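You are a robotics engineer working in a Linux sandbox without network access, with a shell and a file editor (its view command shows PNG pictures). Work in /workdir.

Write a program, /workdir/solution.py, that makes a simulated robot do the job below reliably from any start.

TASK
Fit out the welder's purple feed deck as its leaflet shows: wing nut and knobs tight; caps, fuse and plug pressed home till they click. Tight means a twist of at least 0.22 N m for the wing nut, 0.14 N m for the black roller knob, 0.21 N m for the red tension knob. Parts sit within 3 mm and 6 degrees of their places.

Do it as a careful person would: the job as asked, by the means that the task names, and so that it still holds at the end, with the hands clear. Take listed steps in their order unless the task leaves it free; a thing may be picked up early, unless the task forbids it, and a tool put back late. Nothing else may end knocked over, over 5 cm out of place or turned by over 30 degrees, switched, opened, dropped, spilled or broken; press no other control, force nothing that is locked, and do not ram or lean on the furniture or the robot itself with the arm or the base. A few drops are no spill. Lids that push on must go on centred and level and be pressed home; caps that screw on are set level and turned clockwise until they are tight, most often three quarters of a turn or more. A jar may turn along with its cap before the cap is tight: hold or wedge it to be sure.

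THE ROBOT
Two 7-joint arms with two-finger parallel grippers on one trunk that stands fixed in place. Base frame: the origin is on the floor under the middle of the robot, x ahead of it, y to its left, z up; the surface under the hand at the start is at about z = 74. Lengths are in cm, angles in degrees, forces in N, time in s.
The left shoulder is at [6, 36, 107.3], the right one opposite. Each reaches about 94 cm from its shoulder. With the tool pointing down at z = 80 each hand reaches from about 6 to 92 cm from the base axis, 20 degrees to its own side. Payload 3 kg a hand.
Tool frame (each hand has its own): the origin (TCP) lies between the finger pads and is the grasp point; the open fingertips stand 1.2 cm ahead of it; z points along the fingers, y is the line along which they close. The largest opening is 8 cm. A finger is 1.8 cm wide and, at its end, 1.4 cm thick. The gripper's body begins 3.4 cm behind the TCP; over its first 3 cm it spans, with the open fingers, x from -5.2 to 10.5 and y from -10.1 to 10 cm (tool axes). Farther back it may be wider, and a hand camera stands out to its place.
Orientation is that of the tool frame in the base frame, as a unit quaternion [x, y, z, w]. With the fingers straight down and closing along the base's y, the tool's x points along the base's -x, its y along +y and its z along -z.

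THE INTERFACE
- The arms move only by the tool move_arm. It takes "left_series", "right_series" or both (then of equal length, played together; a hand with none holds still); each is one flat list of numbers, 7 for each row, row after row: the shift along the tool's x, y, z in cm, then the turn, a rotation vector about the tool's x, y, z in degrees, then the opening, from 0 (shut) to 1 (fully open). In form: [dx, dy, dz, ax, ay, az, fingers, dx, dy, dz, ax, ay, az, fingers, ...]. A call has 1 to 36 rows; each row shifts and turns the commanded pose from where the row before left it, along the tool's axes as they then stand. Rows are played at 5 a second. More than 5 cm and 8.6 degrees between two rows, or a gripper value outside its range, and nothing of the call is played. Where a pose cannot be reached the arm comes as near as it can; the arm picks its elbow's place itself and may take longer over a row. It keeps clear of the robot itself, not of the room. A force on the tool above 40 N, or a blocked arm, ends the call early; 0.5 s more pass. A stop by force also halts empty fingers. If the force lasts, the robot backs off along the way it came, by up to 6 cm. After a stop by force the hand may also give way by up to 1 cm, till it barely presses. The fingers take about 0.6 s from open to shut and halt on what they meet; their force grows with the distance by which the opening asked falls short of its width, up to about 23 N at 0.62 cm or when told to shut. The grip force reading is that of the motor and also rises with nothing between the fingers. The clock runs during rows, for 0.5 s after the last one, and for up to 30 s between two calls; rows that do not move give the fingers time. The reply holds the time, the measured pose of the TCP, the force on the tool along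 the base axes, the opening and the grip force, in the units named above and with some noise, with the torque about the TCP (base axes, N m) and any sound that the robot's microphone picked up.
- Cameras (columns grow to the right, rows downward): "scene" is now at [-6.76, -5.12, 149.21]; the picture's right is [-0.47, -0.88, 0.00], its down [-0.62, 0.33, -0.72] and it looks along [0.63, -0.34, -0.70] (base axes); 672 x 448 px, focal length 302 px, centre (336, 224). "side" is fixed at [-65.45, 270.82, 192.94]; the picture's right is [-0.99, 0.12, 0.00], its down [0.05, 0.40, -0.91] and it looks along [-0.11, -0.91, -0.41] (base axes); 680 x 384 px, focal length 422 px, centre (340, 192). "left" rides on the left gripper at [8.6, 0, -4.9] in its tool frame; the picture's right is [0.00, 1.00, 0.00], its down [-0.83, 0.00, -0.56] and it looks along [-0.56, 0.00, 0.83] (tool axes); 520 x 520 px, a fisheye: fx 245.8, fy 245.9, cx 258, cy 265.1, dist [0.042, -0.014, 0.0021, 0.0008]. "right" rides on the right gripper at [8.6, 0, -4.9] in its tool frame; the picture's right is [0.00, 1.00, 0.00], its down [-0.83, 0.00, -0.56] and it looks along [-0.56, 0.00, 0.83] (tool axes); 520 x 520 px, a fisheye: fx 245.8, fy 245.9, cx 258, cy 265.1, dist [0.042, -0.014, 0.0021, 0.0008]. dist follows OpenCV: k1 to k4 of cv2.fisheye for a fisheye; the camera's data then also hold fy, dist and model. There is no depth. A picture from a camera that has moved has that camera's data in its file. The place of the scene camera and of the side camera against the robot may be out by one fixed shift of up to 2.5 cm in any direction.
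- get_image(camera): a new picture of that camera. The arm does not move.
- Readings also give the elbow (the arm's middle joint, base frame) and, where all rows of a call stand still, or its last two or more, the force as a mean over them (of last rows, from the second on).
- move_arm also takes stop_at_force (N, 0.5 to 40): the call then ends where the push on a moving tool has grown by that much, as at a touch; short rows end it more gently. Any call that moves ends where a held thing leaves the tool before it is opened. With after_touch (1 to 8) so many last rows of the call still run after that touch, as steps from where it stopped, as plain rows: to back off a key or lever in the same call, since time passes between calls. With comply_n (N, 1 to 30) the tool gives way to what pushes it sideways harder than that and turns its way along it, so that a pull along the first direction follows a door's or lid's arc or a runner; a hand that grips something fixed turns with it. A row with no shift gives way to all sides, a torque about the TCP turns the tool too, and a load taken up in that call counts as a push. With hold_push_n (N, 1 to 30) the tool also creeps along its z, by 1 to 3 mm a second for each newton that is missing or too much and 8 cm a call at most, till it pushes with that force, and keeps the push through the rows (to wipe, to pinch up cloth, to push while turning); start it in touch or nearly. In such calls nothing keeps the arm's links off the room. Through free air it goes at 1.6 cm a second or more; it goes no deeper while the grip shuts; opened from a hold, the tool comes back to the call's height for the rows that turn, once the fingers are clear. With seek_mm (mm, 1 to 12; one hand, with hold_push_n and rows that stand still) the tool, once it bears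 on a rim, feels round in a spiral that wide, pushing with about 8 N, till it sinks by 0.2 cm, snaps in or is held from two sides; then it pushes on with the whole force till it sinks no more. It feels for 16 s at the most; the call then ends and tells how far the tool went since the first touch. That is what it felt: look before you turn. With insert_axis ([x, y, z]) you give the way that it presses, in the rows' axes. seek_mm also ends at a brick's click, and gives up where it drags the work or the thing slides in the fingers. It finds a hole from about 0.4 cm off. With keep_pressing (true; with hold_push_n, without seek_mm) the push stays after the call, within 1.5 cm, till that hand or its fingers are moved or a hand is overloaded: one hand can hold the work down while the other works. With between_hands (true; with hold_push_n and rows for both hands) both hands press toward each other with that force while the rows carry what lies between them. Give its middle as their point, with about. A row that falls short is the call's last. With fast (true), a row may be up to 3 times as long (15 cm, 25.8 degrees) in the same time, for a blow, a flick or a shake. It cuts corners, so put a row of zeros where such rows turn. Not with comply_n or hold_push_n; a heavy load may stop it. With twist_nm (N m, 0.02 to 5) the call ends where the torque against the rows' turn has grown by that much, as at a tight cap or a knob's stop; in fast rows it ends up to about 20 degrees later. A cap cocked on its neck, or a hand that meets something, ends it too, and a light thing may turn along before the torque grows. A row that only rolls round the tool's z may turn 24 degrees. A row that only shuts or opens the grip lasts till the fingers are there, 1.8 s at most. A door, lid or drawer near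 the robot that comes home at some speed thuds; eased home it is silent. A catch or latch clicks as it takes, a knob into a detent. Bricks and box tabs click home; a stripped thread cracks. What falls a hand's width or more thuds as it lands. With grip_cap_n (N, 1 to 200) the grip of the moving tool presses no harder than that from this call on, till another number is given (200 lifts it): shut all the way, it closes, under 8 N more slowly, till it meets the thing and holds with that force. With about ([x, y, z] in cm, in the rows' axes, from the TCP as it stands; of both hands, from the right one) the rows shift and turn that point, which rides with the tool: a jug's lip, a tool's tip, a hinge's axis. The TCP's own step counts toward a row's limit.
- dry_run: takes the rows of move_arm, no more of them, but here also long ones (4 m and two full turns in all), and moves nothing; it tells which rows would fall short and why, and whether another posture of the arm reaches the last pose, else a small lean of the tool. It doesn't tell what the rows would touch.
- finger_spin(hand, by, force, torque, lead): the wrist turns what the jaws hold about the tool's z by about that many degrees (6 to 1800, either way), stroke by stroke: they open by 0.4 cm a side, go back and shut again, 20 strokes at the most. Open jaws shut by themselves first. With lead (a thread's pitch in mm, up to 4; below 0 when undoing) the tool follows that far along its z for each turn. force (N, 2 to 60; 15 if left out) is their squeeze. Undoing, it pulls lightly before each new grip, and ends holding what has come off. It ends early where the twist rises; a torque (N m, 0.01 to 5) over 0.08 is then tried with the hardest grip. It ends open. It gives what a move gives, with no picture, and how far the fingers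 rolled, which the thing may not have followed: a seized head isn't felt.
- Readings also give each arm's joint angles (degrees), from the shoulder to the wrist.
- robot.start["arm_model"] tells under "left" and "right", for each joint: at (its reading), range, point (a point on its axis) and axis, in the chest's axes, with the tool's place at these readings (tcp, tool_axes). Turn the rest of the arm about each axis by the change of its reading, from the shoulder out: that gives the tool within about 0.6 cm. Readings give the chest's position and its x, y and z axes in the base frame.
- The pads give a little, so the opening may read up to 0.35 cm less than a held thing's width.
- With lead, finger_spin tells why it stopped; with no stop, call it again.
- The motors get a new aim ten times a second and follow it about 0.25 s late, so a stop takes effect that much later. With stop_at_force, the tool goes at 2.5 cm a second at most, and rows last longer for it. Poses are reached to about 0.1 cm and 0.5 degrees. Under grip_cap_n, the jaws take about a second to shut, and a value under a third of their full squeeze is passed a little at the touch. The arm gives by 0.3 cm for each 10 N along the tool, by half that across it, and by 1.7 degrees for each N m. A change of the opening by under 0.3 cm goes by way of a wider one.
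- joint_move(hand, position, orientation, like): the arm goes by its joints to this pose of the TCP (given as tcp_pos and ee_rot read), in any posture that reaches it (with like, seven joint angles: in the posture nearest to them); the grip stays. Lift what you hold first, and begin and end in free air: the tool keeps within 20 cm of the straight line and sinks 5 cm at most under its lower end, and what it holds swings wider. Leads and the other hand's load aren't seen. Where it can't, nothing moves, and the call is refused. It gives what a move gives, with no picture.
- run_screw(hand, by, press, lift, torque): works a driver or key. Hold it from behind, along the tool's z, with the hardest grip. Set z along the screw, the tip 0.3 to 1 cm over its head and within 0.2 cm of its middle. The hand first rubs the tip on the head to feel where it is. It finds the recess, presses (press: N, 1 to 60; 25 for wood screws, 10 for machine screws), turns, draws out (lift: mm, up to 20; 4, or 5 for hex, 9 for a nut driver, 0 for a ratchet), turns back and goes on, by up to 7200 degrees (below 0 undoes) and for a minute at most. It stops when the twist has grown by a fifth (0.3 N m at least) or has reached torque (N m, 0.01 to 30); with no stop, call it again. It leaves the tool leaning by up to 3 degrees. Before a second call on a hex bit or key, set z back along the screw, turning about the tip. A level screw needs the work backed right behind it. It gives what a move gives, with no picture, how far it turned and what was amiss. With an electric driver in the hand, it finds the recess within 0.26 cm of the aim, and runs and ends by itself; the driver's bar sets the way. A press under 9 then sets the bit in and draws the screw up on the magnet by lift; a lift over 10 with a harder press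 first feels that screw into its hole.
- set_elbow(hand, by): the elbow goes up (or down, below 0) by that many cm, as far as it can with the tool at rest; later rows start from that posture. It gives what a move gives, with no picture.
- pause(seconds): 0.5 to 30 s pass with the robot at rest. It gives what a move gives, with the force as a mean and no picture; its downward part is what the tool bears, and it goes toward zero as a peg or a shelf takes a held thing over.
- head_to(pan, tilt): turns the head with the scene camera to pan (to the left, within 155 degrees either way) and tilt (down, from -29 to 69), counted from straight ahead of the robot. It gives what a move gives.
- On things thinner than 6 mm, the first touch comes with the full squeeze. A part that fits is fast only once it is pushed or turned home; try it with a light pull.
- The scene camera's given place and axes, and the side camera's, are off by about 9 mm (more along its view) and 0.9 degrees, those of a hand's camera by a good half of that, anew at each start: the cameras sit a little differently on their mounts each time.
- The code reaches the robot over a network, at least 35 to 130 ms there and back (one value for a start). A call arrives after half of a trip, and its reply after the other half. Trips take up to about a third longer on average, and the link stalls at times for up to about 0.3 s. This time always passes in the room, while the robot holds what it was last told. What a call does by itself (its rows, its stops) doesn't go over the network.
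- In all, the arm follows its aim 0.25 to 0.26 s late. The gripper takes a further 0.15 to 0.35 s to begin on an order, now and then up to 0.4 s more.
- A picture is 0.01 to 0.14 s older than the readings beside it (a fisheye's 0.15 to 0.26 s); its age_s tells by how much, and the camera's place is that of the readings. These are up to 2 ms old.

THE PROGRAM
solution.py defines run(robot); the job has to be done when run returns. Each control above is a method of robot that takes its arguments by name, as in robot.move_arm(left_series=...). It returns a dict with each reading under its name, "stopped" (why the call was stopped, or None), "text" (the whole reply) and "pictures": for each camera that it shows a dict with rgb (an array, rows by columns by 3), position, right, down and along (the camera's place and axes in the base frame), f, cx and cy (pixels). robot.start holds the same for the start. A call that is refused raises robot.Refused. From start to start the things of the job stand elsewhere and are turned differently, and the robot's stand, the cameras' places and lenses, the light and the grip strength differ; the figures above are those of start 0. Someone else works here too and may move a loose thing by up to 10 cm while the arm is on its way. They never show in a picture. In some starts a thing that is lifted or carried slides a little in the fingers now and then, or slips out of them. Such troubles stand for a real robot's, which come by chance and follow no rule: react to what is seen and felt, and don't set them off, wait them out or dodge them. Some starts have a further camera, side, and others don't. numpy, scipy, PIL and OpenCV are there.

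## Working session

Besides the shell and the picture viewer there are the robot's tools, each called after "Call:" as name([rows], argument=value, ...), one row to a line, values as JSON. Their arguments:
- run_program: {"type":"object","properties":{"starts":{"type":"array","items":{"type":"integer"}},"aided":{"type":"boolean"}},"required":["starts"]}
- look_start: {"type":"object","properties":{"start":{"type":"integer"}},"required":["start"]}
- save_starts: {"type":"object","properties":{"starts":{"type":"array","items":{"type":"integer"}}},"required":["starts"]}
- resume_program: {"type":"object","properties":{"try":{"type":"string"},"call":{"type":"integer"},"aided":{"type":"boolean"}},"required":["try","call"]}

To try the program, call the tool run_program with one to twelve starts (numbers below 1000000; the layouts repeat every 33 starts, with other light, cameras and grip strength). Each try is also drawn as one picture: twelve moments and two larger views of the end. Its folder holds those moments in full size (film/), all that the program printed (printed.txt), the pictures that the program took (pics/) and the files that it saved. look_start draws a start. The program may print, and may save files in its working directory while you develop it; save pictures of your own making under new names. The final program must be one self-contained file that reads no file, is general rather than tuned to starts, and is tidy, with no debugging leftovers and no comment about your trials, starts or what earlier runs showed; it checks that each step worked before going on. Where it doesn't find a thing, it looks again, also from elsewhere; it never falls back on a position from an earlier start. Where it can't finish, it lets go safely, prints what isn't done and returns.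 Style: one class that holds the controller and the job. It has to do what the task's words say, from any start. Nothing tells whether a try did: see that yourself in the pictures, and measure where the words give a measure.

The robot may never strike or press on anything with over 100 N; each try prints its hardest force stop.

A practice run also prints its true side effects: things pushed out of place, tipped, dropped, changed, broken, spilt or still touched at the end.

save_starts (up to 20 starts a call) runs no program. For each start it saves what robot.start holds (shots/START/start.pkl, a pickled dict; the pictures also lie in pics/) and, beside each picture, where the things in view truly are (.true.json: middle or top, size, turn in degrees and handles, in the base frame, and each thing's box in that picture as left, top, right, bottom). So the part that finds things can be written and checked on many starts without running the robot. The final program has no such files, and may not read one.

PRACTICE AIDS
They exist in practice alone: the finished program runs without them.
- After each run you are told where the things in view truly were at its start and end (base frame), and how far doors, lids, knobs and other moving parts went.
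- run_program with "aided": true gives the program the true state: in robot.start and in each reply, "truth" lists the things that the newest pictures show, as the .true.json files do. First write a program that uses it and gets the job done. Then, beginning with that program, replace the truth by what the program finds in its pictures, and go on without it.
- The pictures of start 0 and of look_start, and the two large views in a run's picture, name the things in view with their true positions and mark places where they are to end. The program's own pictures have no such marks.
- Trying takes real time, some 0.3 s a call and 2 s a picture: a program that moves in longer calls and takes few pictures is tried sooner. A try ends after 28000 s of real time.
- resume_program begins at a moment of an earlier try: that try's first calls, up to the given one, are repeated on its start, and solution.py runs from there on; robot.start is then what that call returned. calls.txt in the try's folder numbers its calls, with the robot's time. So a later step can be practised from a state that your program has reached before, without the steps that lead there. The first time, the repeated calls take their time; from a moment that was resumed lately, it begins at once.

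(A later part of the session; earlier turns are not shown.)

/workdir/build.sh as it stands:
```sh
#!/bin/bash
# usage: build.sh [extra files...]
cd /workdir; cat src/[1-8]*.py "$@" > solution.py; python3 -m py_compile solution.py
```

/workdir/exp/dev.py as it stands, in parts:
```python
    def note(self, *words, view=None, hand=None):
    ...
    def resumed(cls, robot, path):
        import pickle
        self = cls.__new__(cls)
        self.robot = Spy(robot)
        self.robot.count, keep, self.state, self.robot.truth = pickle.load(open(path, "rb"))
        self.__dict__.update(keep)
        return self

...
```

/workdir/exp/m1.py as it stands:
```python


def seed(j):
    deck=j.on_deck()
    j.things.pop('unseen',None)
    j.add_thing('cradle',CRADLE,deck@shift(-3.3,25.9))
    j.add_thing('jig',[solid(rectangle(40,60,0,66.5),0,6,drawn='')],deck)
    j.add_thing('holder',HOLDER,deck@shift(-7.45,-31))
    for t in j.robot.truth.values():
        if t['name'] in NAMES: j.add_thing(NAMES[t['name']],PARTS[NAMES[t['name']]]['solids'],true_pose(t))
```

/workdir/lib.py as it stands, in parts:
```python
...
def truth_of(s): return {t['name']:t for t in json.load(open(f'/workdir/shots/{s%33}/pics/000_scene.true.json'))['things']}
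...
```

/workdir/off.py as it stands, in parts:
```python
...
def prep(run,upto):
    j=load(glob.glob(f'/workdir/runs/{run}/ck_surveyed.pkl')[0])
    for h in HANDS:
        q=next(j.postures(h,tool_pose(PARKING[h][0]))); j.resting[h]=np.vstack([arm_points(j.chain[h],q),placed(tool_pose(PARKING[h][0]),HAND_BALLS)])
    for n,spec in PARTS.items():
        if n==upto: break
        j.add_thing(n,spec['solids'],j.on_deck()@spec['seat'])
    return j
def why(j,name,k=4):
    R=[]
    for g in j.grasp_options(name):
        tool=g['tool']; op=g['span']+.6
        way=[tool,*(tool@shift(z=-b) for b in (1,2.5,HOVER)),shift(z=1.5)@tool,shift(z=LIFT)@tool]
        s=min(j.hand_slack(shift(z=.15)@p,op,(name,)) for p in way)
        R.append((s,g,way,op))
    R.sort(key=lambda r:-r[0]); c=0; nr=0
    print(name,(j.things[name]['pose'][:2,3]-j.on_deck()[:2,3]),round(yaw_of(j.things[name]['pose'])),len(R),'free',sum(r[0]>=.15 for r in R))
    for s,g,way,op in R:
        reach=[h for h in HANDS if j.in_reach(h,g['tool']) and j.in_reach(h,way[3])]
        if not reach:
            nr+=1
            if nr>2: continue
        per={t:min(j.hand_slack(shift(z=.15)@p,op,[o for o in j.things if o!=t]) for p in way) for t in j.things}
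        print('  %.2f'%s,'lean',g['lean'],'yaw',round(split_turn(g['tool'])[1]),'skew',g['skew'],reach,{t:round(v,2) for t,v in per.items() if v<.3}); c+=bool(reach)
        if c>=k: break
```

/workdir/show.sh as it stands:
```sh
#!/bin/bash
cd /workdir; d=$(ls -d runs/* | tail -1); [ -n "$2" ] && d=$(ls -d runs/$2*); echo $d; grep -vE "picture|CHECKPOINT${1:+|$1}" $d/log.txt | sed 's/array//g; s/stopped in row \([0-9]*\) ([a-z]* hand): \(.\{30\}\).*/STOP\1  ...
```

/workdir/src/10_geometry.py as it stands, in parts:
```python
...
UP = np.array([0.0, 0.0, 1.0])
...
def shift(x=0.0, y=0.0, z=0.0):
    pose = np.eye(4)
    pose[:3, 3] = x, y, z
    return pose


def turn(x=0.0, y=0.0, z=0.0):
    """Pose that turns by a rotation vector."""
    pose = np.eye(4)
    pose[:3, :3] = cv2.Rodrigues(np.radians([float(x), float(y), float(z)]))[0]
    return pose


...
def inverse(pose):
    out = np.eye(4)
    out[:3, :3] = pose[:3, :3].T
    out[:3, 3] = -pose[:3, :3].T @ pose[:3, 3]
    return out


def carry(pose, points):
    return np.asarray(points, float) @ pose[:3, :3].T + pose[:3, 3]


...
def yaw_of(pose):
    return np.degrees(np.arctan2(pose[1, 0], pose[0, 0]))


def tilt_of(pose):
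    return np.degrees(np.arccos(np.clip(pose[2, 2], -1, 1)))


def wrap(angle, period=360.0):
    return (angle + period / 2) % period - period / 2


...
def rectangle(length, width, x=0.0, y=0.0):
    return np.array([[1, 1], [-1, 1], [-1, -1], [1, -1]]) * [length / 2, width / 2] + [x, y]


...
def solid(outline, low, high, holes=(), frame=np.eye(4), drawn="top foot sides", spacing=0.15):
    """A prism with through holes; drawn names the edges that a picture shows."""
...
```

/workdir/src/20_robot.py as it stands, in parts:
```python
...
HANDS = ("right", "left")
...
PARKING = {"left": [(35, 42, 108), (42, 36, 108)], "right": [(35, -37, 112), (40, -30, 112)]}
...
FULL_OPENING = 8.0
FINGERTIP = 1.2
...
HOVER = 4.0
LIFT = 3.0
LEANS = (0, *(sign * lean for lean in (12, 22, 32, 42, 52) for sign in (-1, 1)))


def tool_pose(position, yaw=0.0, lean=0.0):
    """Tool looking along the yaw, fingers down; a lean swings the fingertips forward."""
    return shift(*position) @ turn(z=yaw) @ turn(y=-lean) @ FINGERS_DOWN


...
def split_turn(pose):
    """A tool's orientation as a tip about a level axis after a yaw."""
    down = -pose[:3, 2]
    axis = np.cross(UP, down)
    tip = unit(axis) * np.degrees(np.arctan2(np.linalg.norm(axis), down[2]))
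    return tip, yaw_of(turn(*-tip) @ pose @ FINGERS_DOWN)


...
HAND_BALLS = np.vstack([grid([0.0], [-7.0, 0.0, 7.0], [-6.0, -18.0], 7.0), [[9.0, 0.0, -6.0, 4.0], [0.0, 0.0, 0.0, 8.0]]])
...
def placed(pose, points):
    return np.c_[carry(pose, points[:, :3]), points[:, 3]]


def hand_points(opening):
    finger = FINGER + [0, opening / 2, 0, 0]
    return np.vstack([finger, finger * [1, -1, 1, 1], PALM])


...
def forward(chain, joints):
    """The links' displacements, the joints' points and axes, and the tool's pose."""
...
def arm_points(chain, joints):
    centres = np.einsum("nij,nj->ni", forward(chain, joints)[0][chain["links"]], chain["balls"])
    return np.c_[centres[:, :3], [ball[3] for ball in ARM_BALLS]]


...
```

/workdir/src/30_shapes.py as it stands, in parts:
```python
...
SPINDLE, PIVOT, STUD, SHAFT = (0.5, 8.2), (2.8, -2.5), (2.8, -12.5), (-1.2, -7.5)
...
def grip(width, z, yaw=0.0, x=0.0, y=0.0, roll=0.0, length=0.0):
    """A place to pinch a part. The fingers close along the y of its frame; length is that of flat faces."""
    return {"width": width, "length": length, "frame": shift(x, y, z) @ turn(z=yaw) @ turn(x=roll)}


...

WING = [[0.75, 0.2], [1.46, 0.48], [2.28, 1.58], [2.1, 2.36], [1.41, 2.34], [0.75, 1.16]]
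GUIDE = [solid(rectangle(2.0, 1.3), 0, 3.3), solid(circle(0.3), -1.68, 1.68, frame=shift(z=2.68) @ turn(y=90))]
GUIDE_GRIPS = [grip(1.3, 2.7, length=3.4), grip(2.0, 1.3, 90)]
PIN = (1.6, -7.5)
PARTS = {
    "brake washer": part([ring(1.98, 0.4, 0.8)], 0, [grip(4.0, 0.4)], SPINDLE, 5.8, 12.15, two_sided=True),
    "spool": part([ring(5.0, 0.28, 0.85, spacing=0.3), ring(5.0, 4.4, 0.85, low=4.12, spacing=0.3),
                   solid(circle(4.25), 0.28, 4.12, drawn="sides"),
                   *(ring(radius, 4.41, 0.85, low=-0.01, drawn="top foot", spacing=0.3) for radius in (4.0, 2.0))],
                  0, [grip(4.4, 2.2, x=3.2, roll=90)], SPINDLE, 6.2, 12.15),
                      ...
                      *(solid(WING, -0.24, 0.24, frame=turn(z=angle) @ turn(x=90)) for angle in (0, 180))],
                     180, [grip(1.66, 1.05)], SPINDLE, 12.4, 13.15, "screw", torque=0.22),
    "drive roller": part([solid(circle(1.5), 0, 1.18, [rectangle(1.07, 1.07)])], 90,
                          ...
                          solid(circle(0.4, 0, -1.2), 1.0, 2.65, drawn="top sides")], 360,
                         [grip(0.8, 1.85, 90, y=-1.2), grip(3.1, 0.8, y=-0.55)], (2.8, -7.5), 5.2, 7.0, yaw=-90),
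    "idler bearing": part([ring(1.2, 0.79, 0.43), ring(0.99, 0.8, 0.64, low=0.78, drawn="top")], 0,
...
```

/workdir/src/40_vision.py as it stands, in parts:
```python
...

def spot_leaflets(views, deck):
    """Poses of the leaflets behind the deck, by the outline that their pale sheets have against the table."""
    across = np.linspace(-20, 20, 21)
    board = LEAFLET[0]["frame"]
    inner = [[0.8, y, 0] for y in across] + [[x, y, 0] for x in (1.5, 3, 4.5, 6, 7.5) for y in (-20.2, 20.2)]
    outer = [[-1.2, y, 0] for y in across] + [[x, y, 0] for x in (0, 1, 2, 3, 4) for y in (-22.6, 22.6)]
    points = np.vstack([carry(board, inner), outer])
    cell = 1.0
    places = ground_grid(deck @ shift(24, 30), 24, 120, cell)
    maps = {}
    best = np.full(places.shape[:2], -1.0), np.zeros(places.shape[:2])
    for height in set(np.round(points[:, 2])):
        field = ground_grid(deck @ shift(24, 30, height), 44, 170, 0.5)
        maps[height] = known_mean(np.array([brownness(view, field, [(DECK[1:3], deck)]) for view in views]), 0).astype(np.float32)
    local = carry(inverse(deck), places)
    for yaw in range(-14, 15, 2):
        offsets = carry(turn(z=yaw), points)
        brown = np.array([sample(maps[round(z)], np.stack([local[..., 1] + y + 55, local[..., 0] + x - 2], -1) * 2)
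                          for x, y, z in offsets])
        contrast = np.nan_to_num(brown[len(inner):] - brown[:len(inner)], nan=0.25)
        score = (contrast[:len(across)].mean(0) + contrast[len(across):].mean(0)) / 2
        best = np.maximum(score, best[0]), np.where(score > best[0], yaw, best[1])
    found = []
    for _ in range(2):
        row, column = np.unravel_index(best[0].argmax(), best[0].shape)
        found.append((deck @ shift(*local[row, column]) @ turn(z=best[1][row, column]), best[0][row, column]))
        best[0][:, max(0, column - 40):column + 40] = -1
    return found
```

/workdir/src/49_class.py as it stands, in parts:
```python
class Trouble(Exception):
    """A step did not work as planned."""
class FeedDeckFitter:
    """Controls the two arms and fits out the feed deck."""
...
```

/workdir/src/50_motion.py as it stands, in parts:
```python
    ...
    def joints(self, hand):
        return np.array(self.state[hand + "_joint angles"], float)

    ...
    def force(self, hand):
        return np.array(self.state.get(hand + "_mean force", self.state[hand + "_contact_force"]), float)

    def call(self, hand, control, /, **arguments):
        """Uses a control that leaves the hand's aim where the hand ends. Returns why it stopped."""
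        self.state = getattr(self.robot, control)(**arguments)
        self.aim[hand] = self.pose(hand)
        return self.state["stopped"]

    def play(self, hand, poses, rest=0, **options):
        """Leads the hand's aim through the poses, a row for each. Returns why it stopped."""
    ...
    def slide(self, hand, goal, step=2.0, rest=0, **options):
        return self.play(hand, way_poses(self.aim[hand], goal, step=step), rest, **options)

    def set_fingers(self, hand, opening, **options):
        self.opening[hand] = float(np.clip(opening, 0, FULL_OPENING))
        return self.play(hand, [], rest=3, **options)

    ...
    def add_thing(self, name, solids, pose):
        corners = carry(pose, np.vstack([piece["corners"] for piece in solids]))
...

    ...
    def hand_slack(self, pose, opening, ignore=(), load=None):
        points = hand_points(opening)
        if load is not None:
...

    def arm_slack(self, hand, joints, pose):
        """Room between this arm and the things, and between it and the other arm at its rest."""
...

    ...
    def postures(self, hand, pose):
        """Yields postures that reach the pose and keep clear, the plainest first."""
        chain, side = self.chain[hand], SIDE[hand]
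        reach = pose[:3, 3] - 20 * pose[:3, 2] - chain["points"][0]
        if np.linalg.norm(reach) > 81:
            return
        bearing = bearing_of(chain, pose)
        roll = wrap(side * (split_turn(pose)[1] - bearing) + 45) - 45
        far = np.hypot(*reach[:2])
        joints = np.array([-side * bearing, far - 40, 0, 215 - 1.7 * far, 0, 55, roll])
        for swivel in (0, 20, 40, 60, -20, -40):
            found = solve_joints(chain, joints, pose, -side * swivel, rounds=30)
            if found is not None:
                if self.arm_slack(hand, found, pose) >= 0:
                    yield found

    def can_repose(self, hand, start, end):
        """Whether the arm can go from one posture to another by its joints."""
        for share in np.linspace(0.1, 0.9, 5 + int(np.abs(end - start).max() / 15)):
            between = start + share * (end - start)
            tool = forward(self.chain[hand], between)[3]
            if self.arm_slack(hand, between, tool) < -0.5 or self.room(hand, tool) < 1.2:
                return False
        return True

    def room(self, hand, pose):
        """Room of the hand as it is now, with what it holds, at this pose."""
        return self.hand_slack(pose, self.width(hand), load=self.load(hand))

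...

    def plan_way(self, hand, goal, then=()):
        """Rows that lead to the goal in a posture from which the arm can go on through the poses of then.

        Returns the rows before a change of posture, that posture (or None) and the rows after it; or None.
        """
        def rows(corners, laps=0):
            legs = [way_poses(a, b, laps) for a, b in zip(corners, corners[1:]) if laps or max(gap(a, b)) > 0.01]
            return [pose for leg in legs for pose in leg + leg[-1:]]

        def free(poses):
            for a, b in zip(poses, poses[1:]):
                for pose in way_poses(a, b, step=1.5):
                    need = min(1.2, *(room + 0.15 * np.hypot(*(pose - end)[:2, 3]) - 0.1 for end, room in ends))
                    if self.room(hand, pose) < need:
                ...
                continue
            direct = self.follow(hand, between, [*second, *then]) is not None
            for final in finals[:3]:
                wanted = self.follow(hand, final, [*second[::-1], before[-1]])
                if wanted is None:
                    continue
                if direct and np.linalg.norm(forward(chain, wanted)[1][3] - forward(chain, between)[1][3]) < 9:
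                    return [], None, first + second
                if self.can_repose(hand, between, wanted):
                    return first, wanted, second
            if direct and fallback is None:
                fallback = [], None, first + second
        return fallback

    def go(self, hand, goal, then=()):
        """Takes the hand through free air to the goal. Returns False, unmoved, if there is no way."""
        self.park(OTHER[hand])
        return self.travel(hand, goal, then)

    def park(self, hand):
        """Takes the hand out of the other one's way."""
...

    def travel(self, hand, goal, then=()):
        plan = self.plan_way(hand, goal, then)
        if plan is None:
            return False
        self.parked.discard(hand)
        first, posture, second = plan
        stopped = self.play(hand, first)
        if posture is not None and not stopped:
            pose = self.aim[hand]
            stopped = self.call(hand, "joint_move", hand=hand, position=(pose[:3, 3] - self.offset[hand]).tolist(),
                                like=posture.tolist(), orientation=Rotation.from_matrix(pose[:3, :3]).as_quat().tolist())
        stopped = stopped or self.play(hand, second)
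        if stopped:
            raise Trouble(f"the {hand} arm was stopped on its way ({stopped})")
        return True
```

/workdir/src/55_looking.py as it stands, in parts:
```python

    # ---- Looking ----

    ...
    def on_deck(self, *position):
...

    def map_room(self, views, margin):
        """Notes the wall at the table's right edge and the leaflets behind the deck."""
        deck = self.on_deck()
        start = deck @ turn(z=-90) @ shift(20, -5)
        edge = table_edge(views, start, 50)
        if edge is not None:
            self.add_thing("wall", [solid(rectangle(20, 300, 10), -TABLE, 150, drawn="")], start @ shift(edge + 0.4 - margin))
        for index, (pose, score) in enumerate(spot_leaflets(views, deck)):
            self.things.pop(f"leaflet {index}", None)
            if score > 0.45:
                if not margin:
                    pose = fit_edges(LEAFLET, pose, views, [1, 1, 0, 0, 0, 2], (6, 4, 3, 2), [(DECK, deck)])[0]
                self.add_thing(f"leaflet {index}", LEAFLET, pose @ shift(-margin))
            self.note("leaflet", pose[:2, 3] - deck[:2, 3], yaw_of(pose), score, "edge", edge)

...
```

```bash
cd /workdir && python3 - <<'E'
import re
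p='src/20_robot.py'; s=open(p).read()
s=s.replace("LEANS = (0, *(sign * lean for lean in (12, 22, 32, 42, 52) for sign in (-1, 1)))\n","")
open(p,'w').write(s)
p='src/55_looking.py'; s=open(p).read()
s=s.replace("edge + 0.4 - margin","edge + 0.5 - margin")
open(p,'w').write(s)
p='src/30_shapes.py'; s=open(p).read()
s=s.replace("GUIDE_GRIPS = [grip(1.3, 2.7, length=3.4), grip(2.0, 1.3, 90)]","GUIDE_GRIPS = [grip(1.3, 2.7, length=2.4), grip(2.0, 1.3, 90), grip(3.36, 2.68, 90)]")
s=s.replace("180, [grip(1.66, 1.05)], SPINDLE","180, [grip(1.66, 1.05, length=1.6), grip(4.5, 1.7, 90)], SPINDLE")
s=s.replace("[grip(0.8, 1.85, 90, y=-1.2), grip(3.1, 0.8, y=-0.55)]","[grip(0.8, 1.85, 90, y=-1.2), grip(3.1, 0.8, y=-0.55, length=2.0),\n                          *(grip(2.0, 0.8, x=x, length=2.0) for x in (-3.0, 3.0))]")
open(p,'w').write(s)
E
cat > src/60_handling.py <<'E'

    # ---- Choosing how to hold a part ----

    def load(self, hand):
        """Points, in the tool's frame, of what the hand holds."""
        if self.held[hand] is None:
            return None
        points = carry(self.held[hand]["seat"], PARTS[self.held[hand]["name"]]["corners"])
        return np.c_[points, np.full(len(points), 0.05)]

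    def in_reach(self, hand, pose):
        return next(self.postures(hand, pose), None) is not None

    def grasp_options(self, name, fine):
        """Ways to take the part where it stands, the plainest first. With a skew the fingers turn it as they shut."""
        spec, pose = PARTS[name], self.things[name]["pose"]
        floor, options = self.things[name]["low"][2] + 0.08, {}
        spins = np.arange(0, 360, spec["period"] or (7.5 if fine else 15))
        leans, asides = (range(-60, 46, 5), (0, 0.4, -0.4, 0.7, -0.7)) if fine else (range(-50, 41, 10), (0, 0.5, -0.5))
        for (rank, hold), spin in itertools.product(enumerate(spec["grips"]), spins):
            frame = pose @ turn(z=spin) @ hold["frame"]
            if abs(frame[2, 1]) > 0.2 or name == "spool" and frame[2, 0] < 0.85:
                continue
            tips = frame[2, 3] - 0.7
            for tips, flip, lean, aside, skew in itertools.product(
                    {tips, max(tips, floor)}, (-90, 90), leans, asides, range(-40, 41, 10) if hold["length"] and fine else (0,)):
                yaw, slant, askew = yaw_of(frame @ turn(z=90)) + flip, np.radians(abs(lean)), np.radians(abs(skew))
                square = shift(*frame[:2, 3]) @ turn(z=yaw) \
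                    @ tool_pose((aside, 0, tips + FINGERTIP * np.cos(slant) + 0.9 * np.sin(slant)), 0, lean)
                options.setdefault((*np.round(square[:3].ravel(), 2), skew), {
                    "name": name, "tool": shift(*frame[:3, 3]) @ turn(z=skew) @ shift(*-frame[:3, 3]) @ square,
                    "seat": inverse(square) @ pose, "width": hold["width"], "lean": lean, "skew": skew,
                    "span": hold["width"] * np.cos(askew) + hold["length"] * np.sin(askew),
                    "plain": not (lean or aside or skew or rank),
                    "cost": abs(lean) + 3 * (lean > 0) + 14 * abs(aside) + 2 * abs(skew) + abs(wrap(yaw)) / 30
                    + 25 * rank * (spec["period"] != 90) + 15 * (tips > frame[2, 3] - 0.5)
                    + 40 * (1 - frame[2, 0]) * (name == "spool")})
        return sorted(options.values(), key=lambda option: option["cost"])

    def can_take(self, hand, grasp):
        """Whether the hand gets round the part and away with it; notes the opening that it needs."""
        tool, part_itself = grasp["tool"], (grasp["name"],)
        if self.held[hand] or np.linalg.norm(tool[:3, 3] - 20 * tool[:3, 2] - self.chain[hand]["points"][0]) > REACH:
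            return False
        way = [shift(z=height) @ tool for height in (0, 1, 2.5, HOVER)]
        for spare, need in ((1.2, 0.4), (0.6, 0.15)):
            grasp["opening"], grasp["tight"] = grasp["span"] + spare, need < 0.4
            if all(self.hand_slack(shift(z=need) @ pose, grasp["opening"], part_itself) >= need and
                   self.hand_slack(pose, grasp["opening"]) >= 0 for pose in way):
                return self.hand_slack(tool, grasp["span"] + 0.3, part_itself if grasp["skew"] else ()) >= 0 \
                    and self.in_reach(hand, tool) and self.in_reach(hand, way[-1])
        return False

    def seatings(self, hand, grasp):
        """Yields ways to bring the held part to its place, the lowest and roomiest first: its pose when seated,
        the tool's, and how far above that the fingers have to let go."""
        spec, screwed = PARTS[grasp["name"]], PARTS[grasp["name"]]["fixing"] == "screw"
        opening = FULL_OPENING if grasp["name"] == "spool" else grasp["width"] + 0.5
        found = []
        for yaw, over in itertools.product(range(0, 360, 15 if screwed else spec["period"] or 15),
                                           (np.eye(4), shift(z=spec["height"]) @ turn(y=180))[:1 + spec["two_sided"]]):
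            target = self.on_deck() @ spec["seat"] @ turn(z=yaw) @ over
            tool = target @ inverse(grasp["seat"])
            if tool[2, 2] > (0.1 if grasp["name"] == "spool" else -0.99 if screwed else -0.4):
                continue
            short, room = spec["travel"] + 0.4, 0.0
            for lower in np.r_[np.arange(spec["travel"] + 0.2, 0.05, -0.25), 0.0]:
                slack = self.hand_slack(shift(z=lower) @ tool, opening, (grasp["name"],))
                if slack < 0.06:
                    break
                short, room = lower, slack
            if short <= (0 if screwed else spec["travel"] - 0.5):
                found.append({"target": target, "tool": tool, "short": short, "cost": 4 * short - 3 * min(room, 0.6)
                              + abs(wrap(split_turn(tool)[1] - 10 - screwed * STROKE / 2)) / 60})
        for seating in sorted(found, key=lambda seating: seating["cost"]):
            if self.in_reach(hand, shift(z=seating["short"]) @ seating["tool"]):
                yield seating

    def righting(self, grasp):
        """The tool's pose over the origin that sets the held part down as upright as the table allows,
        and the tilt that is left."""
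        spec, points = PARTS[grasp["name"]], hand_points(grasp["width"] + 0.7)
        best = None, 180.0
        for lean in sorted(grasp["lean"] + np.arange(-120, 121, 2.5), key=abs):
            tool = tool_pose((0, 0, 0), 0, lean)
            pose = tool @ grasp["seat"]
            if abs(lean) < 65 and off_upright(spec, pose) < best[1] - 1:
                tool = shift(*-pose[:2, 3], -carry(pose, spec["corners"])[:, 2].min()) @ tool
                if (carry(tool, points[:, :3])[:, 2] > points[:, 3] - 0.01).all():
                    best = tool, off_upright(spec, pose)
        return best

    def direct_grasp(self, name):
        """The best grasp from which the part goes straight onto the deck; None if there is none."""
        best = None
        for hand, grasp in itertools.product(HANDS, self.grasp_options(name, fine=False)):
            cost = grasp["cost"] + 40 * (hand == "left") * (name != "spool")
            if best and cost > best["cost"] or PARTS[name]["fixing"] == "screw" and not grasp["plain"]:
                continue
            seating = next(self.seatings(hand, grasp), None) if self.can_take(hand, grasp) else None
            if seating is not None:
                cost += 8 * grasp["tight"] + 10 * min(seating["short"], 1.0) + seating["short"]
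                if best is None or cost < best["cost"]:
                    best = dict(grasp, hand=hand, cost=cost)
        return best

    def any_grasp(self, name):
        """A grasp that gets the part away from where it is, and rights it as far as may be; or None."""
        for fine in (False, True):
            options = self.grasp_options(name, fine)
            if off_upright(PARTS[name], self.things[name]["pose"]) > 10:
                options.sort(key=lambda grasp: grasp["cost"] + 3 * self.righting(grasp)[1])
            for grasp, hand in itertools.product(options, HANDS):
                if self.can_take(hand, grasp):
                    return dict(grasp, hand=hand)
        return None
E
python3 - <<'E'
p='/workdir/src/20_robot.py'; s=open(p).read()
s=s.replace("LIFT = 3.0\n","LIFT = 3.0\nREACH = 81.0\nSTROKE = 180\n")
open(p,'w').write(s)
p='/workdir/src/50_motion.py'; s=open(p).read()
s=s.replace("np.linalg.norm(reach) > 81","np.linalg.norm(reach) > REACH")
open(p,'w').write(s)
p='/workdir/src/30_shapes.py'; s=open(p).read()
s=s.replace('''WING = [''','''def off_upright(spec, pose):
    """By how many degrees a part is from standing as it has to."""
    return min(tilt_of(pose), 180 - tilt_of(pose)) if spec["two_sided"] else tilt_of(pose)


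WING = [''')
open(p,'w').write(s)
E
cat > t15.py <<'E'
from off import *
import glob
for f in sys.argv[1:]:
  j=load(f+'/ck_surveyed.pkl'); out=[]; T=time.time()
  j.add_thing('jig',[solid(rectangle(14,60,-3.5,67.5),0,6,drawn=''),solid(rectangle(20,60,12,66.3),0,2.2,drawn='')],j.on_deck())
  w=j.things['wall']; j.add_thing('wall',w['solids'],w['pose']@shift(.1))
  for h in HANDS:
    q=next(j.postures(h,tool_pose(PARKING[h][0]))); j.resting[h]=np.vstack([arm_points(j.chain[h],q),placed(tool_pose(PARKING[h][0]),HAND_BALLS)])
  for n,spec in PARTS.items():
    t=time.time()
    if n=='brake washer': sp=j.things.pop('spool')
    if n=='spool': j.things['spool']=sp
    g=j.direct_grasp(n); d=g is not None; g=g or j.any_grasp(n)
    if g:
        z=next(j.seatings(g['hand'],g))['short'] if d else 0
        if not (d and g['hand']=='right' and not g['lean'] and not z and not g['tight']) : out.append(f"{n[:3]}:{g['hand'][0]}{'' if d else '*'}{g['lean'] or ''}"+(f"s{g['skew']}" if g['skew'] else '')+('t' if g['tight'] else '')+(f"/{z:.1f}" if z else '')+(f"({time.time()-t:.0f}s)" if time.time()-t>3 else ''))
    else: out.append(f"{n[:3]}:NONE{j.things[n]['pose'][:2,3]-j.on_deck()[:2,3]}")
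    j.add_thing(n,spec['solids'],j.on_deck()@spec['seat'])
  print(f[9:],' '.join(out),round(time.time()-T),flush=True)
E
./build.sh exp/dev.py exp/m1.py exp/r0.py; export OMP_NUM_THREADS=1 OPENBLAS_NUM_THREADS=1; ls -d runs/01[89]_* | xargs -n8 -P2 python3 t15.py
```

```text
start13 bra:r/3.3(6s) spo:l/3.4(8s) spo:r/0.5 pre:r* idl:r30t/0.2 fus:r/0.1 20
start12 bra:r/3.3(6s) spo:l/3.4(7s) spo:r/0.3 win:l* inl:r*10t out:r* idl:r/0.2 gre:r20 fus:r/0.1 23
start18 bra:r/3.3(6s) spo:r/3.4(7s) spo:r/0.5 inl:NONE[ 32.81 -24.24] idl:r/0.2 red:r*10t fus:r/0.1 20
start3 bra:r/3.3(5s) spo:l/3.4(7s) spo:r/0.5 col:r20 win:l*t out:r*-50s30t idl:r/0.2(6s) red:r*10t fus:r/0.1 24
start2 bra:r/3.3(5s) spo:l/3.4(9s) spo:r/0.5 col:NONE[14.53  7.  ] dri:r10 bla:r*-20 inl:r*t out:r-30t pre:r*t idl:r/0.2(5s) fus:r/0.1 plu:r-10 27
start4 bra:r/3.3(5s) spo:r/3.4(6s) spo:r/0.3(4s) win:r* out:rt pre:r*30s-10t idl:r/0.2 fus:r/0.1 21
start5 bra:r/3.3(5s) spo:r/3.4(5s) spo:r/0.5(4s) inl:r-10 out:r30t idl:r/0.2(5s) fus:r*35t 23
start29 bra:r/3.3(5s) spo:l/3.4(9s) spo:r/0.5 win:NONE[13.08 16.27] bla:NONE[  6.88 -35.93] idl:NONE[13.58  8.47] fus:r10/0.1 35
start6 bra:r/3.3(4s) spo:r/3.4(6s) spo:r/0.5 col:r20 win:r*s40t idl:r/0.2(3s) fus:r/0.1 plu:r10 21
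start0 bra:r/3.3(6s) spo:r/3.4(6s) spo:r/0.5 win:rt idl:r/0.2 yel:r-10 red:r*10t fus:r*20s10t plu:r*-60t 20
start7 bra:r/3.3(6s) spo:r/3.4(6s) spo:r/0.5 win:l* out:r*30s20t idl:r/0.2(4s) yel:NONE[  5.34 -37.12] fus:r/0.1 28
start1 bra:r/3.3(5s) spo:l/3.4(7s) spo:r/0.5 bla:r*20t idl:r/0.2 fus:r30/0.1 plu:r10 19
start8 bra:r/3.3(5s) spo:r/3.4(6s) spo:r/0.5 win:r*-20t inl:r*20 pre:r* idl:r/0.2(3s) fus:r30/0.1 plu:rt 22
start10 bra:r/3.3(5s) spo:l/3.4(7s) spo:r/0.5 inl:r20/0.7 idl:r-10 yel:r*30t(4s) red:r* fus:r/0.1 plu:r40 24
start9 bra:r/3.3(5s) spo:r/3.4(7s) spo:r/0.5 inl:r-20/0.7 out:r-10 idl:r/0.2(6s) gre:r-40 fus:r/0.1 25
start11 bra:r/3.3(6s) spo:r/3.4(6s) spo:r/0.5 out:r* idl:r/0.2(5s) fus:r/0.1 24
```

```bash
cd /workdir && python3 - <<'E'
s=open('off.py').read()
s=s.replace("""    for n,spec in PARTS.items():
        if n==upto""","""    j.add_thing('jig',[solid(rectangle(14,60,-3.5,67.5),0,6,drawn=''),solid(rectangle(20,60,12,66.3),0,2.2,drawn='')],j.on_deck())
    w=j.things['wall']; j.add_thing('wall',w['solids'],w['pose']@shift(.1))
    for n,spec in PARTS.items():
        if n==upto""")
s=s.replace("j.grasp_options(name):","j.grasp_options(name,True):").replace("way=[tool,*(tool@shift(z=-b) for b in (1,2.5,HOVER)),shift(z=1.5)@tool,shift(z=LIFT)@tool]","way=[shift(z=h)@tool for h in (0,1,2.5,HOVER)]")
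s=s.replace("len(R),'free'","'deck',j.on_deck()[:2,3],len(R),'free'")
open('off.py','w').write(s)
E
cat > t22.py <<'E'
from off import *
for a in sys.argv[1:]:
    r,n=a.split(':'); n=n.replace('_',' '); j=prep('01[89]_start'+r,n); print('--',r,'leaflets',[(t['pose'][:2,3]-j.on_deck()[:2,3],round(yaw_of(t['pose']))) for k,t in j.things.items() if 'leaf' in k]); why(j,n,3)
E
export OMP_NUM_THREADS=1 OPENBLAS_NUM_THREADS=1; echo 18:inlet_guide 2:collar 29:wing_nut 29:black_knob 29:idler_bearing 7:yellow_cap | xargs -n3 -P2 sh -c 'python3 t22.py "$@" > /tmp/o$$; cat /tmp/o$$' _ | sed 's/np.float64//g; s/array//g'
```

```text
-- 18 leaflets [(([24.26, 73.17]), 0), (([22.46,  3.6 ]), -1)]
inlet guide [ 32.81 -24.24] 11 deck [ 59.69 -30.96] 2420 free 75
  2.01 lean 15 yaw 101 skew 0 [] {'inlet guide': (0.25)}
  2.00 lean 10 yaw 101 skew 0 [] {'inlet guide': (0.25)}
  -0.92 lean 45 yaw 21 skew 10 ['right'] {'table': (-0.44), 'leaflet 1': (-0.92), 'inlet guide': (0.24)}
  -1.15 lean 45 yaw 21 skew 10 ['right'] {'table': (-0.44), 'leaflet 1': (-1.15), 'inlet guide': (0.24)}
  -2.17 lean 45 yaw 11 skew 0 ['right'] {'table': (-0.44), 'leaflet 1': (-2.17), 'inlet guide': (0.25)}
-- 2 leaflets [(([21.52, -1.07]), -4), (([24.37, 73.1 ]), 0)]
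collar [14.53  7.  ] 138 deck [ 74.67 -21.  ] 5280 free 810
  0.25 lean -20 yaw 3 skew 0 [] {'table': (0.25), 'collar': (0.25)}
  0.25 lean -20 yaw -5 skew 0 [] {'table': (0.25), 'collar': (0.26)}
  -0.86 lean -20 yaw -154 skew 0 ['right'] {'table': (0.25), 'deck': (-0.86), 'collar': (0.26)}
  -0.86 lean -20 yaw -177 skew 0 ['right'] {'table': (0.25), 'deck': (-0.86), 'spool': (-0.29), 'collar': (0.25)}
  -0.88 lean -20 yaw -162 skew 0 ['right'] {'table': (0.25), 'deck': (-0.88), 'spool': (0.1), 'collar': (0.25)}
-- 29 leaflets [(([24.22, 73.11]), 0), (([19.82, -3.93]), -7)]
wing nut [13.08 16.27] 41 deck [ 69.72 -15.97] 2200 free 814
  0.48 lean -30 yaw -49 skew 0 [] {'wing nut': (0.22)}
  0.45 lean -20 yaw 41 skew 0 [] {'wing nut': (0.22)}
  0.03 lean 20 yaw 1 skew -40 ['left'] {'deck': (0.03), 'wing nut': (-0.14)}
  0.03 lean 20 yaw 1 skew -40 ['right', 'left'] {'deck': (0.03), 'wing nut': (0.01)}
  0.02 lean 20 yaw 1 skew -40 ['right', 'left'] {'deck': (0.02), 'wing nut': (-0.09)}
-- 29 leaflets [(([24.22, 73.11]), 0), (([19.82, -3.93]), -7)]
black knob [  6.88 -35.93] 41 deck [ 69.72 -15.97] 5280 free 0
  -0.15 lean 25 yaw -86 skew 0 ['right'] {'wall': (-0.14), 'black knob': (0.29), 'plug': (-0.15)}
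  -0.15 lean 25 yaw -79 skew 0 ['right'] {'wall': (-0.02), 'black knob': (0.28), 'plug': (-0.15)}
  -0.15 lean 25 yaw -86 skew 0 ['right'] {'wall': (0.16), 'inlet guide': (0.17), 'black knob': (0.29), 'plug': (-0.15)}
-- 29 leaflets [(([24.22, 73.11]), 0), (([19.82, -3.93]), -7)]
idler bearing [13.58  8.47] -179 deck [ 69.72 -15.97] 5280 free 652
  0.20 lean -20 yaw -22 skew 0 [] {'table': (0.2), 'spool': (0.29), 'idler bearing': (0.26)}
  0.20 lean -20 yaw 23 skew 0 [] {'table': (0.2), 'spool': (0.25), 'idler bearing': (0.26)}
  0.06 lean -10 yaw -134 skew 0 ['right'] {'table': (0.2), 'deck': (0.06), 'spool': (0.29), 'idler bearing': (0.27)}
  0.05 lean -10 yaw -142 skew 0 ['right'] {'table': (0.2), 'deck': (0.05), 'idler bearing': (0.26)}
  0.00 lean -10 yaw -156 skew 0 ['right'] {'table': (0.2), 'deck': (0.0), 'idler bearing': (0.26)}
-- 7 leaflets [(([23.77,  2.56]), 0), (([24.34, 73.33]), 0)]
yellow cap [  5.34 -37.12] 12 deck [ 59.66 -20.98] 5280 free 0
  -0.50 lean 35 yaw -93 skew 0 ['right'] {'table': (-0.5), 'wall': (-0.31), 'yellow cap': (0.26)}
  -0.50 lean 35 yaw -78 skew 0 ['right'] {'table': (-0.5), 'wall': (-0.25), 'yellow cap': (0.25)}
  -0.50 lean 35 yaw -93 skew 0 ['right'] {'table': (-0.5), 'wall': (-0.01), 'yellow cap': (0.25)}
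```

```bash
cd /workdir && cat > t23.py <<'E'
from lib import *
for s in range(33):
    T=truth_of(s); c=np.array(T['blue wire spool']['centre'][:2])-[-.4,25.5]
    o=[f"{n.split()[-2][:3]}{n.split()[-1][:3]}({t['centre'][0]-c[0]:.1f},{t['centre'][1]-c[1]:.1f})y{t['yaw']:.0f}" for n,t in T.items() if (t['centre'][1]-c[1]<-35 or t['centre'][0]>92) and t['centre'][1]-c[1]<35]
    if o: print(s,c.round(),' '.join(o))
E
python3 t23.py
```

```text
1 [ 65. -16.] orafus(0.9,-35.3)y4
7 [ 60. -21.] outgui(23.3,-35.7)y-113 beacap(5.3,-37.1)y12
9 [ 60. -21.] pivcap(34.6,-19.7)y109
10 [ 70. -21.] polplu(24.0,-24.3)y116
13 [ 60. -16.] idlbea(-8.8,-35.7)y101
17 [ 65. -16.] pivcap(5.1,-35.5)y40
18 [ 60. -31.] inlgui(32.8,-24.2)y11
21 [ 65. -21.] drirol(3.7,-35.3)y-69 idlbea(28.2,-28.7)y-173
23 [ 60. -26.] idlbea(2.4,-35.5)y149
26 [ 60. -21.] beacap(34.0,-23.1)y163
27 [ 60. -21.] rolkno(32.5,-26.5)y-57
29 [ 70. -16.] rolkno(6.9,-35.9)y41
30 [ 65. -26.] inlgui(4.1,-35.1)y11 outgui(10.8,-35.2)y-171
31 [ 65. -21.] idlbea(-15.8,-37.3)y12 orafus(1.8,-35.1)y-40
```

```bash
cd /workdir && cat > src/65_fitting.py <<'E'

    def move_by(self, hand, offset, step=1.0, rest=0, **options):
        return self.slide(hand, shift(*offset) @ self.aim[hand], step, rest, **options)

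    def feel(self, hand, way, force=3.0):
        """Moves slowly along the way till the hand meets something. Returns whether it did."""
        return bool(self.move_by(hand, way, step=0.13, stop_at_force=force))
E
cat > exp/r3.py <<'E'

def run(robot):
    j=FeedDeckFitter.resumed(robot,'/workdir/runs/018_start13/ck_surveyed.pkl'); h='right'
    j.park('left'); j.set_fingers(h,0)
    for lean,roll in [(0,0),(20,0),(33,0),(40,0),(55,0),(-30,0),(-45,0),(-50,0),(-57,0),(-65,0),(0,30),(0,45),(-48,15),(-40,30),(-55,8)]:
        best=None
        for yaw in ((0,30,-30,60) if lean>=0 and not roll else (-120,-150,-90,180) if not roll else (-90,-60,-120,90,60)):
            R=turn(z=yaw)@turn(x=roll)@tool_pose((0,0,0),0,lean)
            P=placed(R,hand_points(0)); need=-(P[:,2]-P[:,3]).min(); raw=-P[:,2].min(); k=P[:,2].argmin()
            tool=shift(*j.on_deck(-22,18,need+1.0)[:3,3])@R
            if j.go(h,tool,[shift(z=-.8)@tool]): break
        else: j.note('no way',lean,roll); continue
        t=j.move_by(h,-2.2*UP,step=.08,stop_at_force=2); j.play(h,[],rest=3)
        j.note(lean,roll,yaw,'touch',bool(t),'z',j.pose(h)[2,3]-74,'raw',raw,'keep',need,hand_points(0)[k],'F',j.force(h),'T(tool)',j.pose(h)[:3,:3].T@j.state[h+'_ft_torque'],'Ftool',j.pose(h)[:3,:3].T@j.force(h))
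        j.move_by(h,6*UP)
E
./build.sh exp/dev.py exp/m1.py exp/r3.py
```

```text
(no output)
```

Call:
resume_program(try="018_start13", call=65, aided=true)

```text
start 13: the program crashed; ended at 166 s after 26 calls; force stops 0; side effects: none; picture: runs/020_start13/film.png
truly, at the start (base frame, cm): brake washer middle [53.2, 13.5, 75.5], turned -90.0 degrees; blue wire spool middle [59.3, 9.5, 79.5], turned -90.0 degrees; spool washer middle [53.1, 5.9, 75.5], turned -94.0 degrees; spool collar middle [67.2, 4.9, 74.7], turned -48.0 degrees; drive roller middle [47.3, -34.9, 74.6], turned 157.0 degrees; inlet guide middle [47.1, -16.5, 75.6], turned -42.0 degrees; outlet guide middle [72.8, -35.9, 75.6], turned -117.0 degrees; pressure arm middle [64.8, -46.5, 75.3], turned 108.0 degrees; idler bearing middle [50.9, -51.7, 74.4], turned 101.0 degrees; wing nut middle [73.7, 4.7, 75.2], turned -27.0 degrees; black roller knob middle [41.7, -21.7, 74.9], turned 96.0 degrees; yellow bearing cap middle [54.2, -39.2, 74.6], turned 65.0 degrees; green pivot cap middle [70.9, -41.7, 74.6], turned 169.0 degrees; red tension knob middle [73.3, -46.9, 75.3], turned -126.0 degrees; orange fuse middle [74.9, -42.0, 75.3], turned -129.0 degrees; polarity plug middle [37.1, -37.7, 75.8], turned -56.0 degrees
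truly, at the end (base frame, cm): brake washer middle [53.2, 13.5, 75.5], turned -90.0 degrees; blue wire spool middle [59.3, 9.5, 79.5], turned -90.0 degrees; spool washer middle [53.1, 5.9, 75.5], turned -94.0 degrees; spool collar middle [67.2, 4.9, 74.7], turned -48.0 degrees; drive roller middle [47.3, -34.9, 74.6], turned 157.0 degrees; inlet guide middle [47.1, -16.5, 75.6], turned -42.0 degrees; outlet guide middle [72.8, -35.9, 75.6], turned -117.0 degrees; pressure arm middle [64.8, -46.5, 75.3], turned 108.0 degrees; idler bearing middle [50.9, -51.7, 74.4], turned 101.0 degrees; wing nut middle [73.7, 4.7, 75.2], turned -27.0 degrees; black roller knob middle [41.7, -21.7, 74.9], turned 96.0 degrees; yellow bearing cap middle [54.2, -39.2, 74.6], turned 65.0 degrees; red tension knob middle [73.3, -46.9, 75.3], turned -126.0 degrees; polarity plug middle [37.1, -37.7, 75.8], turned -56.0 degrees; stop pin middle [52.7, 25.6, 76.9], turned -90.0 degrees; feed deck middle [59.7, -16.0, 80.6], turned -90.0 degrees
Traceback (most recent call last):
  File "solution.py", line 1259, in run
    if j.go(h,tool,[shift(z=-.8)@tool]): break
       ~~~~^^^^^^^^^^^^^^^^^^^^^^^^^^^^
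  File "solution.py", line 898, in go
    return self.travel(hand, goal, then)
           ~~~~~~~~~~~^^^^^^^^^^^^^^^^^^
  File "solution.py", line 917, in travel
    stopped = self.call(hand, "joint_move", hand=hand, position=(pose[:3, 3] - self.offset[hand]).tolist(),
  File "solution.py", line 724, in call
    self.state = getattr(self.robot, control)(**arguments)
                 ~~~~~~~~~~~~~~~~~~~~~~~~~~~~^^^^^^^^^^^^^
  File "solution.py", line 1233, in call
    reply = getattr(self.inner, name)(**arguments)
Refused: it found no way there; nothing moved
```

```bash
cd /workdir && ./show.sh
```

```text
runs/020_start13
[70] 119.8 0 0 0 touch True z 1.23 raw 1.20 keep 1.25 [-0.9 0. 1.2 0.05] F [ 0.22 -0.13 0.12] T(tool) [-0.01 0.01 0. ] Ftool [-0.22 -0.13 -0.12]
[75] 130.4 20 0 0 touch True z 1.46 raw 1.44 keep 1.49 [0.9 0. 1.2 0.05] F [ 0.13 -0.12 -0.02] T(tool) [ 0.03 -0.02 0.01] Ftool [-0.12 -0.12 0.06]
[80] 141.5 33 0 0 touch True z 1.52 raw 1.66 keep 2.06 [ 9.2 -1.2 -4. 0.4] F [-0.07 -0.05 -0.08] T(tool) [ 0.01 -0.03 0. ] Ftool [ 0.1 -0.05 0.03]
[84] 151.7 40 0 0 touch True z 2.40 raw 2.85 keep 3.25 [ 9.2 -1.2 -4. 0.4] F [0.25 0.05 0.43] T(tool) [0.02 0.04 0.04] Ftool [-0.47 0.05 -0.17]
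[88] 162.1 55 0 0 touch True z 5.03 raw 5.24 keep 5.74 [ 9.2 -1.2 -4. 0.4] F [ 0.18 -0.3 0.07] T(tool) [-0.01 0.02 -0.01] Ftool [-0.16 -0.3 0.11]
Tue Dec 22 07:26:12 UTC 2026
```

```bash
cd /workdir && python3 - <<'E'
p='src/50_motion.py'; s=open(p).read()
old=s[s.index("    def can_repose"):s.index("    def room(")]
new='''    def can_repose(self, hand, start, end):
        """Whether the arm can go from one posture to another by its joints, with the tool staying near its place."""
        place = forward(self.chain[hand], start)[3][:3, 3]
        for share in np.linspace(0.1, 0.9, 5 + int(np.abs(end - start).max() / 15)):
            between = start + share * (end - start)
            tool = forward(self.chain[hand], between)[3]
            if tool[2, 3] < place[2] - 4 or np.linalg.norm(tool[:3, 3] - place) > 17 \\
                    or self.arm_slack(hand, between, tool) < -0.5 or self.room(hand, tool) < 1.2:
                return False
        return True

'''
s=s.replace(old,new)
old=s[s.index("    def travel("):s.index("    # ---- Looking")]
new='''    def travel(self, hand, goal, then=()):
        for refusals in range(4):
            plan = self.plan_way(hand, goal, then, refusals)
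            if plan is None:
                break
            self.parked.discard(hand)
            first, posture, second = plan
            stopped = self.play(hand, first)
            if posture is not None and not stopped:
                pose = shift(*-self.offset[hand]) @ self.aim[hand]
                try:
                    stopped = self.call(hand, "joint_move", hand=hand, position=pose[:3, 3].tolist(), like=posture.tolist(),
                                        orientation=Rotation.from_matrix(pose[:3, :3]).as_quat().tolist())
                except self.robot.Refused:
                    self.note("REFUSED joint_move", self.joints(hand), posture)  #dev
                    continue
            stopped = stopped or self.play(hand, second)
            if stopped:
                raise Trouble(f"the {hand} arm was stopped on its way ({stopped})")
            return True
        return False

'''
s=s.replace(old,new)
s=s.replace("def plan_way(self, hand, goal, then=()):","def plan_way(self, hand, goal, then, refusals):")
s=s.replace("""        Returns the rows before a change of posture, that posture (or None) and the rows after it; or None.
""","""        Returns the rows before a change of posture, that posture (or None) and the rows after it; or None.
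        For each of the robot's refusals one change of posture is passed over.
""")
s=s.replace("""                if self.can_repose(hand, between, wanted):
                    return first, wanted, second
""","""                if self.can_repose(hand, between, wanted):
                    refusals -= 1
                    if refusals < 0:
                        return first, wanted, second
                    break
""")
s=s.replace("Returns False, unmoved, if there is no way.","Returns False if there is no way.")
open(p,'w').write(s)
p='exp/r3.py'; s=open(p).read()
s=s.replace("(0,0),(20,0),(33,0),(40,0),(55,0),(-30,0),(-45,0),(-50,0),(-57,0),(-65,0),(0,30),(0,45),(-48,15),(-40,30),(-55,8)","(36,0),(47,0),(-45,0),(-50,0),(-57,0),(-65,0),(0,30),(0,45),(-48,15),(-40,30),(-55,8)")
open(p,'w').write(s)
E
./build.sh exp/dev.py exp/m1.py exp/r3.py
```

```text
Traceback (most recent call last):
  File "<stdin>", line 16, in <module>
ValueError: substring not found
```

Call:
resume_program(try="018_start13", call=65, aided=true)

```text
start 13: the program crashed; ended at 166 s after 26 calls; force stops 0; side effects: none; picture: runs/021_start13/film.png
truly, at the start (base frame, cm): brake washer middle [53.2, 13.5, 75.5], turned -90.0 degrees; blue wire spool middle [59.3, 9.5, 79.5], turned -90.0 degrees; spool washer middle [53.1, 5.9, 75.5], turned -94.0 degrees; spool collar middle [67.2, 4.9, 74.7], turned -48.0 degrees; drive roller middle [47.3, -34.9, 74.6], turned 157.0 degrees; inlet guide middle [47.1, -16.5, 75.6], turned -42.0 degrees; outlet guide middle [72.8, -35.9, 75.6], turned -117.0 degrees; pressure arm middle [64.8, -46.5, 75.3], turned 108.0 degrees; idler bearing middle [50.9, -51.7, 74.4], turned 101.0 degrees; wing nut middle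 [73.7, 4.7, 75.2], turned -27.0 degrees; black roller knob middle [41.7, -21.7, 74.9], turned 96.0 degrees; yellow bearing cap middle [54.2, -39.2, 74.6], turned 65.0 degrees; green pivot cap middle [70.9, -41.7, 74.6], turned 169.0 degrees; red tension knob middle [73.3, -46.9, 75.3], turned -126.0 degrees; orange fuse middle [74.9, -42.0, 75.3], turned -129.0 degrees; polarity plug middle [37.1, -37.7, 75.8], turned -56.0 degrees
truly, at the end (base frame, cm): brake washer middle [53.2, 13.5, 75.5], turned -90.0 degrees; blue wire spool middle [59.3, 9.5, 79.5], turned -90.0 degrees; spool washer middle [53.1, 5.9, 75.5], turned -94.0 degrees; spool collar middle [67.2, 4.9, 74.7], turned -48.0 degrees; drive roller middle [47.3, -34.9, 74.6], turned 157.0 degrees; inlet guide middle [47.1, -16.5, 75.6], turned -42.0 degrees; outlet guide middle [72.8, -35.9, 75.6], turned -117.0 degrees; pressure arm middle [64.8, -46.5, 75.3], turned 108.0 degrees; idler bearing middle [50.9, -51.7, 74.4], turned 101.0 degrees; wing nut middle [73.7, 4.7, 75.2], turned -27.0 degrees; black roller knob middle [41.7, -21.7, 74.9], turned 96.0 degrees; yellow bearing cap middle [54.2, -39.2, 74.6], turned 65.0 degrees; red tension knob middle [73.3, -46.9, 75.3], turned -126.0 degrees; polarity plug middle [37.1, -37.7, 75.8], turned -56.0 degrees; stop pin middle [52.7, 25.6, 76.9], turned -90.0 degrees; feed deck middle [59.7, -16.0, 80.6], turned -90.0 degrees
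Traceback (most recent call last):
  File "solution.py", line 1259, in run
    if j.go(h,tool,[shift(z=-.8)@tool]): break
       ~~~~^^^^^^^^^^^^^^^^^^^^^^^^^^^^
  File "solution.py", line 898, in go
    return self.travel(hand, goal, then)
           ~~~~~~~~~~~^^^^^^^^^^^^^^^^^^
  File "solution.py", line 917, in travel
    stopped = self.call(hand, "joint_move", hand=hand, position=(pose[:3, 3] - self.offset[hand]).tolist(),
  File "solution.py", line 724, in call
    self.state = getattr(self.robot, control)(**arguments)
                 ~~~~~~~~~~~~~~~~~~~~~~~~~~~~^^^^^^^^^^^^^
  File "solution.py", line 1233, in call
    reply = getattr(self.inner, name)(**arguments)
Refused: it found no way there; nothing moved
```

```bash
cd /workdir && ./show.sh
```

```text
runs/021_start13
[70] 119.8 0 0 0 touch True z 1.20 raw 1.20 keep 1.25 [-0.9 0. 1.2 0.05] F [-0.26 -0.11 -0.05] T(tool) [0. 0. 0.04] Ftool [ 0.26 -0.11 0.05]
[75] 130.7 20 0 0 touch True z 1.47 raw 1.44 keep 1.49 [0.9 0. 1.2 0.05] F [ 0.03 0.16 -0.06] T(tool) [-0.02 -0.01 0.02] Ftool [-0.01 0.16 0.07]
[80] 142.1 33 0 0 touch True z 1.53 raw 1.66 keep 2.06 [ 9.2 -1.2 -4. 0.4] F [-0.06 0.23 0.08] T(tool) [ 0.01 -0. 0.02] Ftool [ 0.01 0.23 -0.1 ]
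[84] 152.0 40 0 0 touch True z 2.45 raw 2.85 keep 3.25 [ 9.2 -1.2 -4. 0.4] F [-0.09 -0.28 -0.17] T(tool) [-0.02 -0. 0.03] Ftool [ 0.18 -0.28 0.07]
[88] 162.1 55 0 0 touch True z 5.02 raw 5.24 keep 5.74 [ 9.2 -1.2 -4. 0.4] F [-0.02 0.1 -0.15] T(tool) [-0.02 0.05 -0.01] Ftool [0.13 0.1 0.07]
[87] move_arm {'right_series': 28, 'stop_at_force': 2}  the right forearm leant on something, up to 8 N stopped in row 23 (right hand): the force on the tool changed by as much as was asked; the commanded pose now lies on the row's line, as far along as the to
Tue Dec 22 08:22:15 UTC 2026
```

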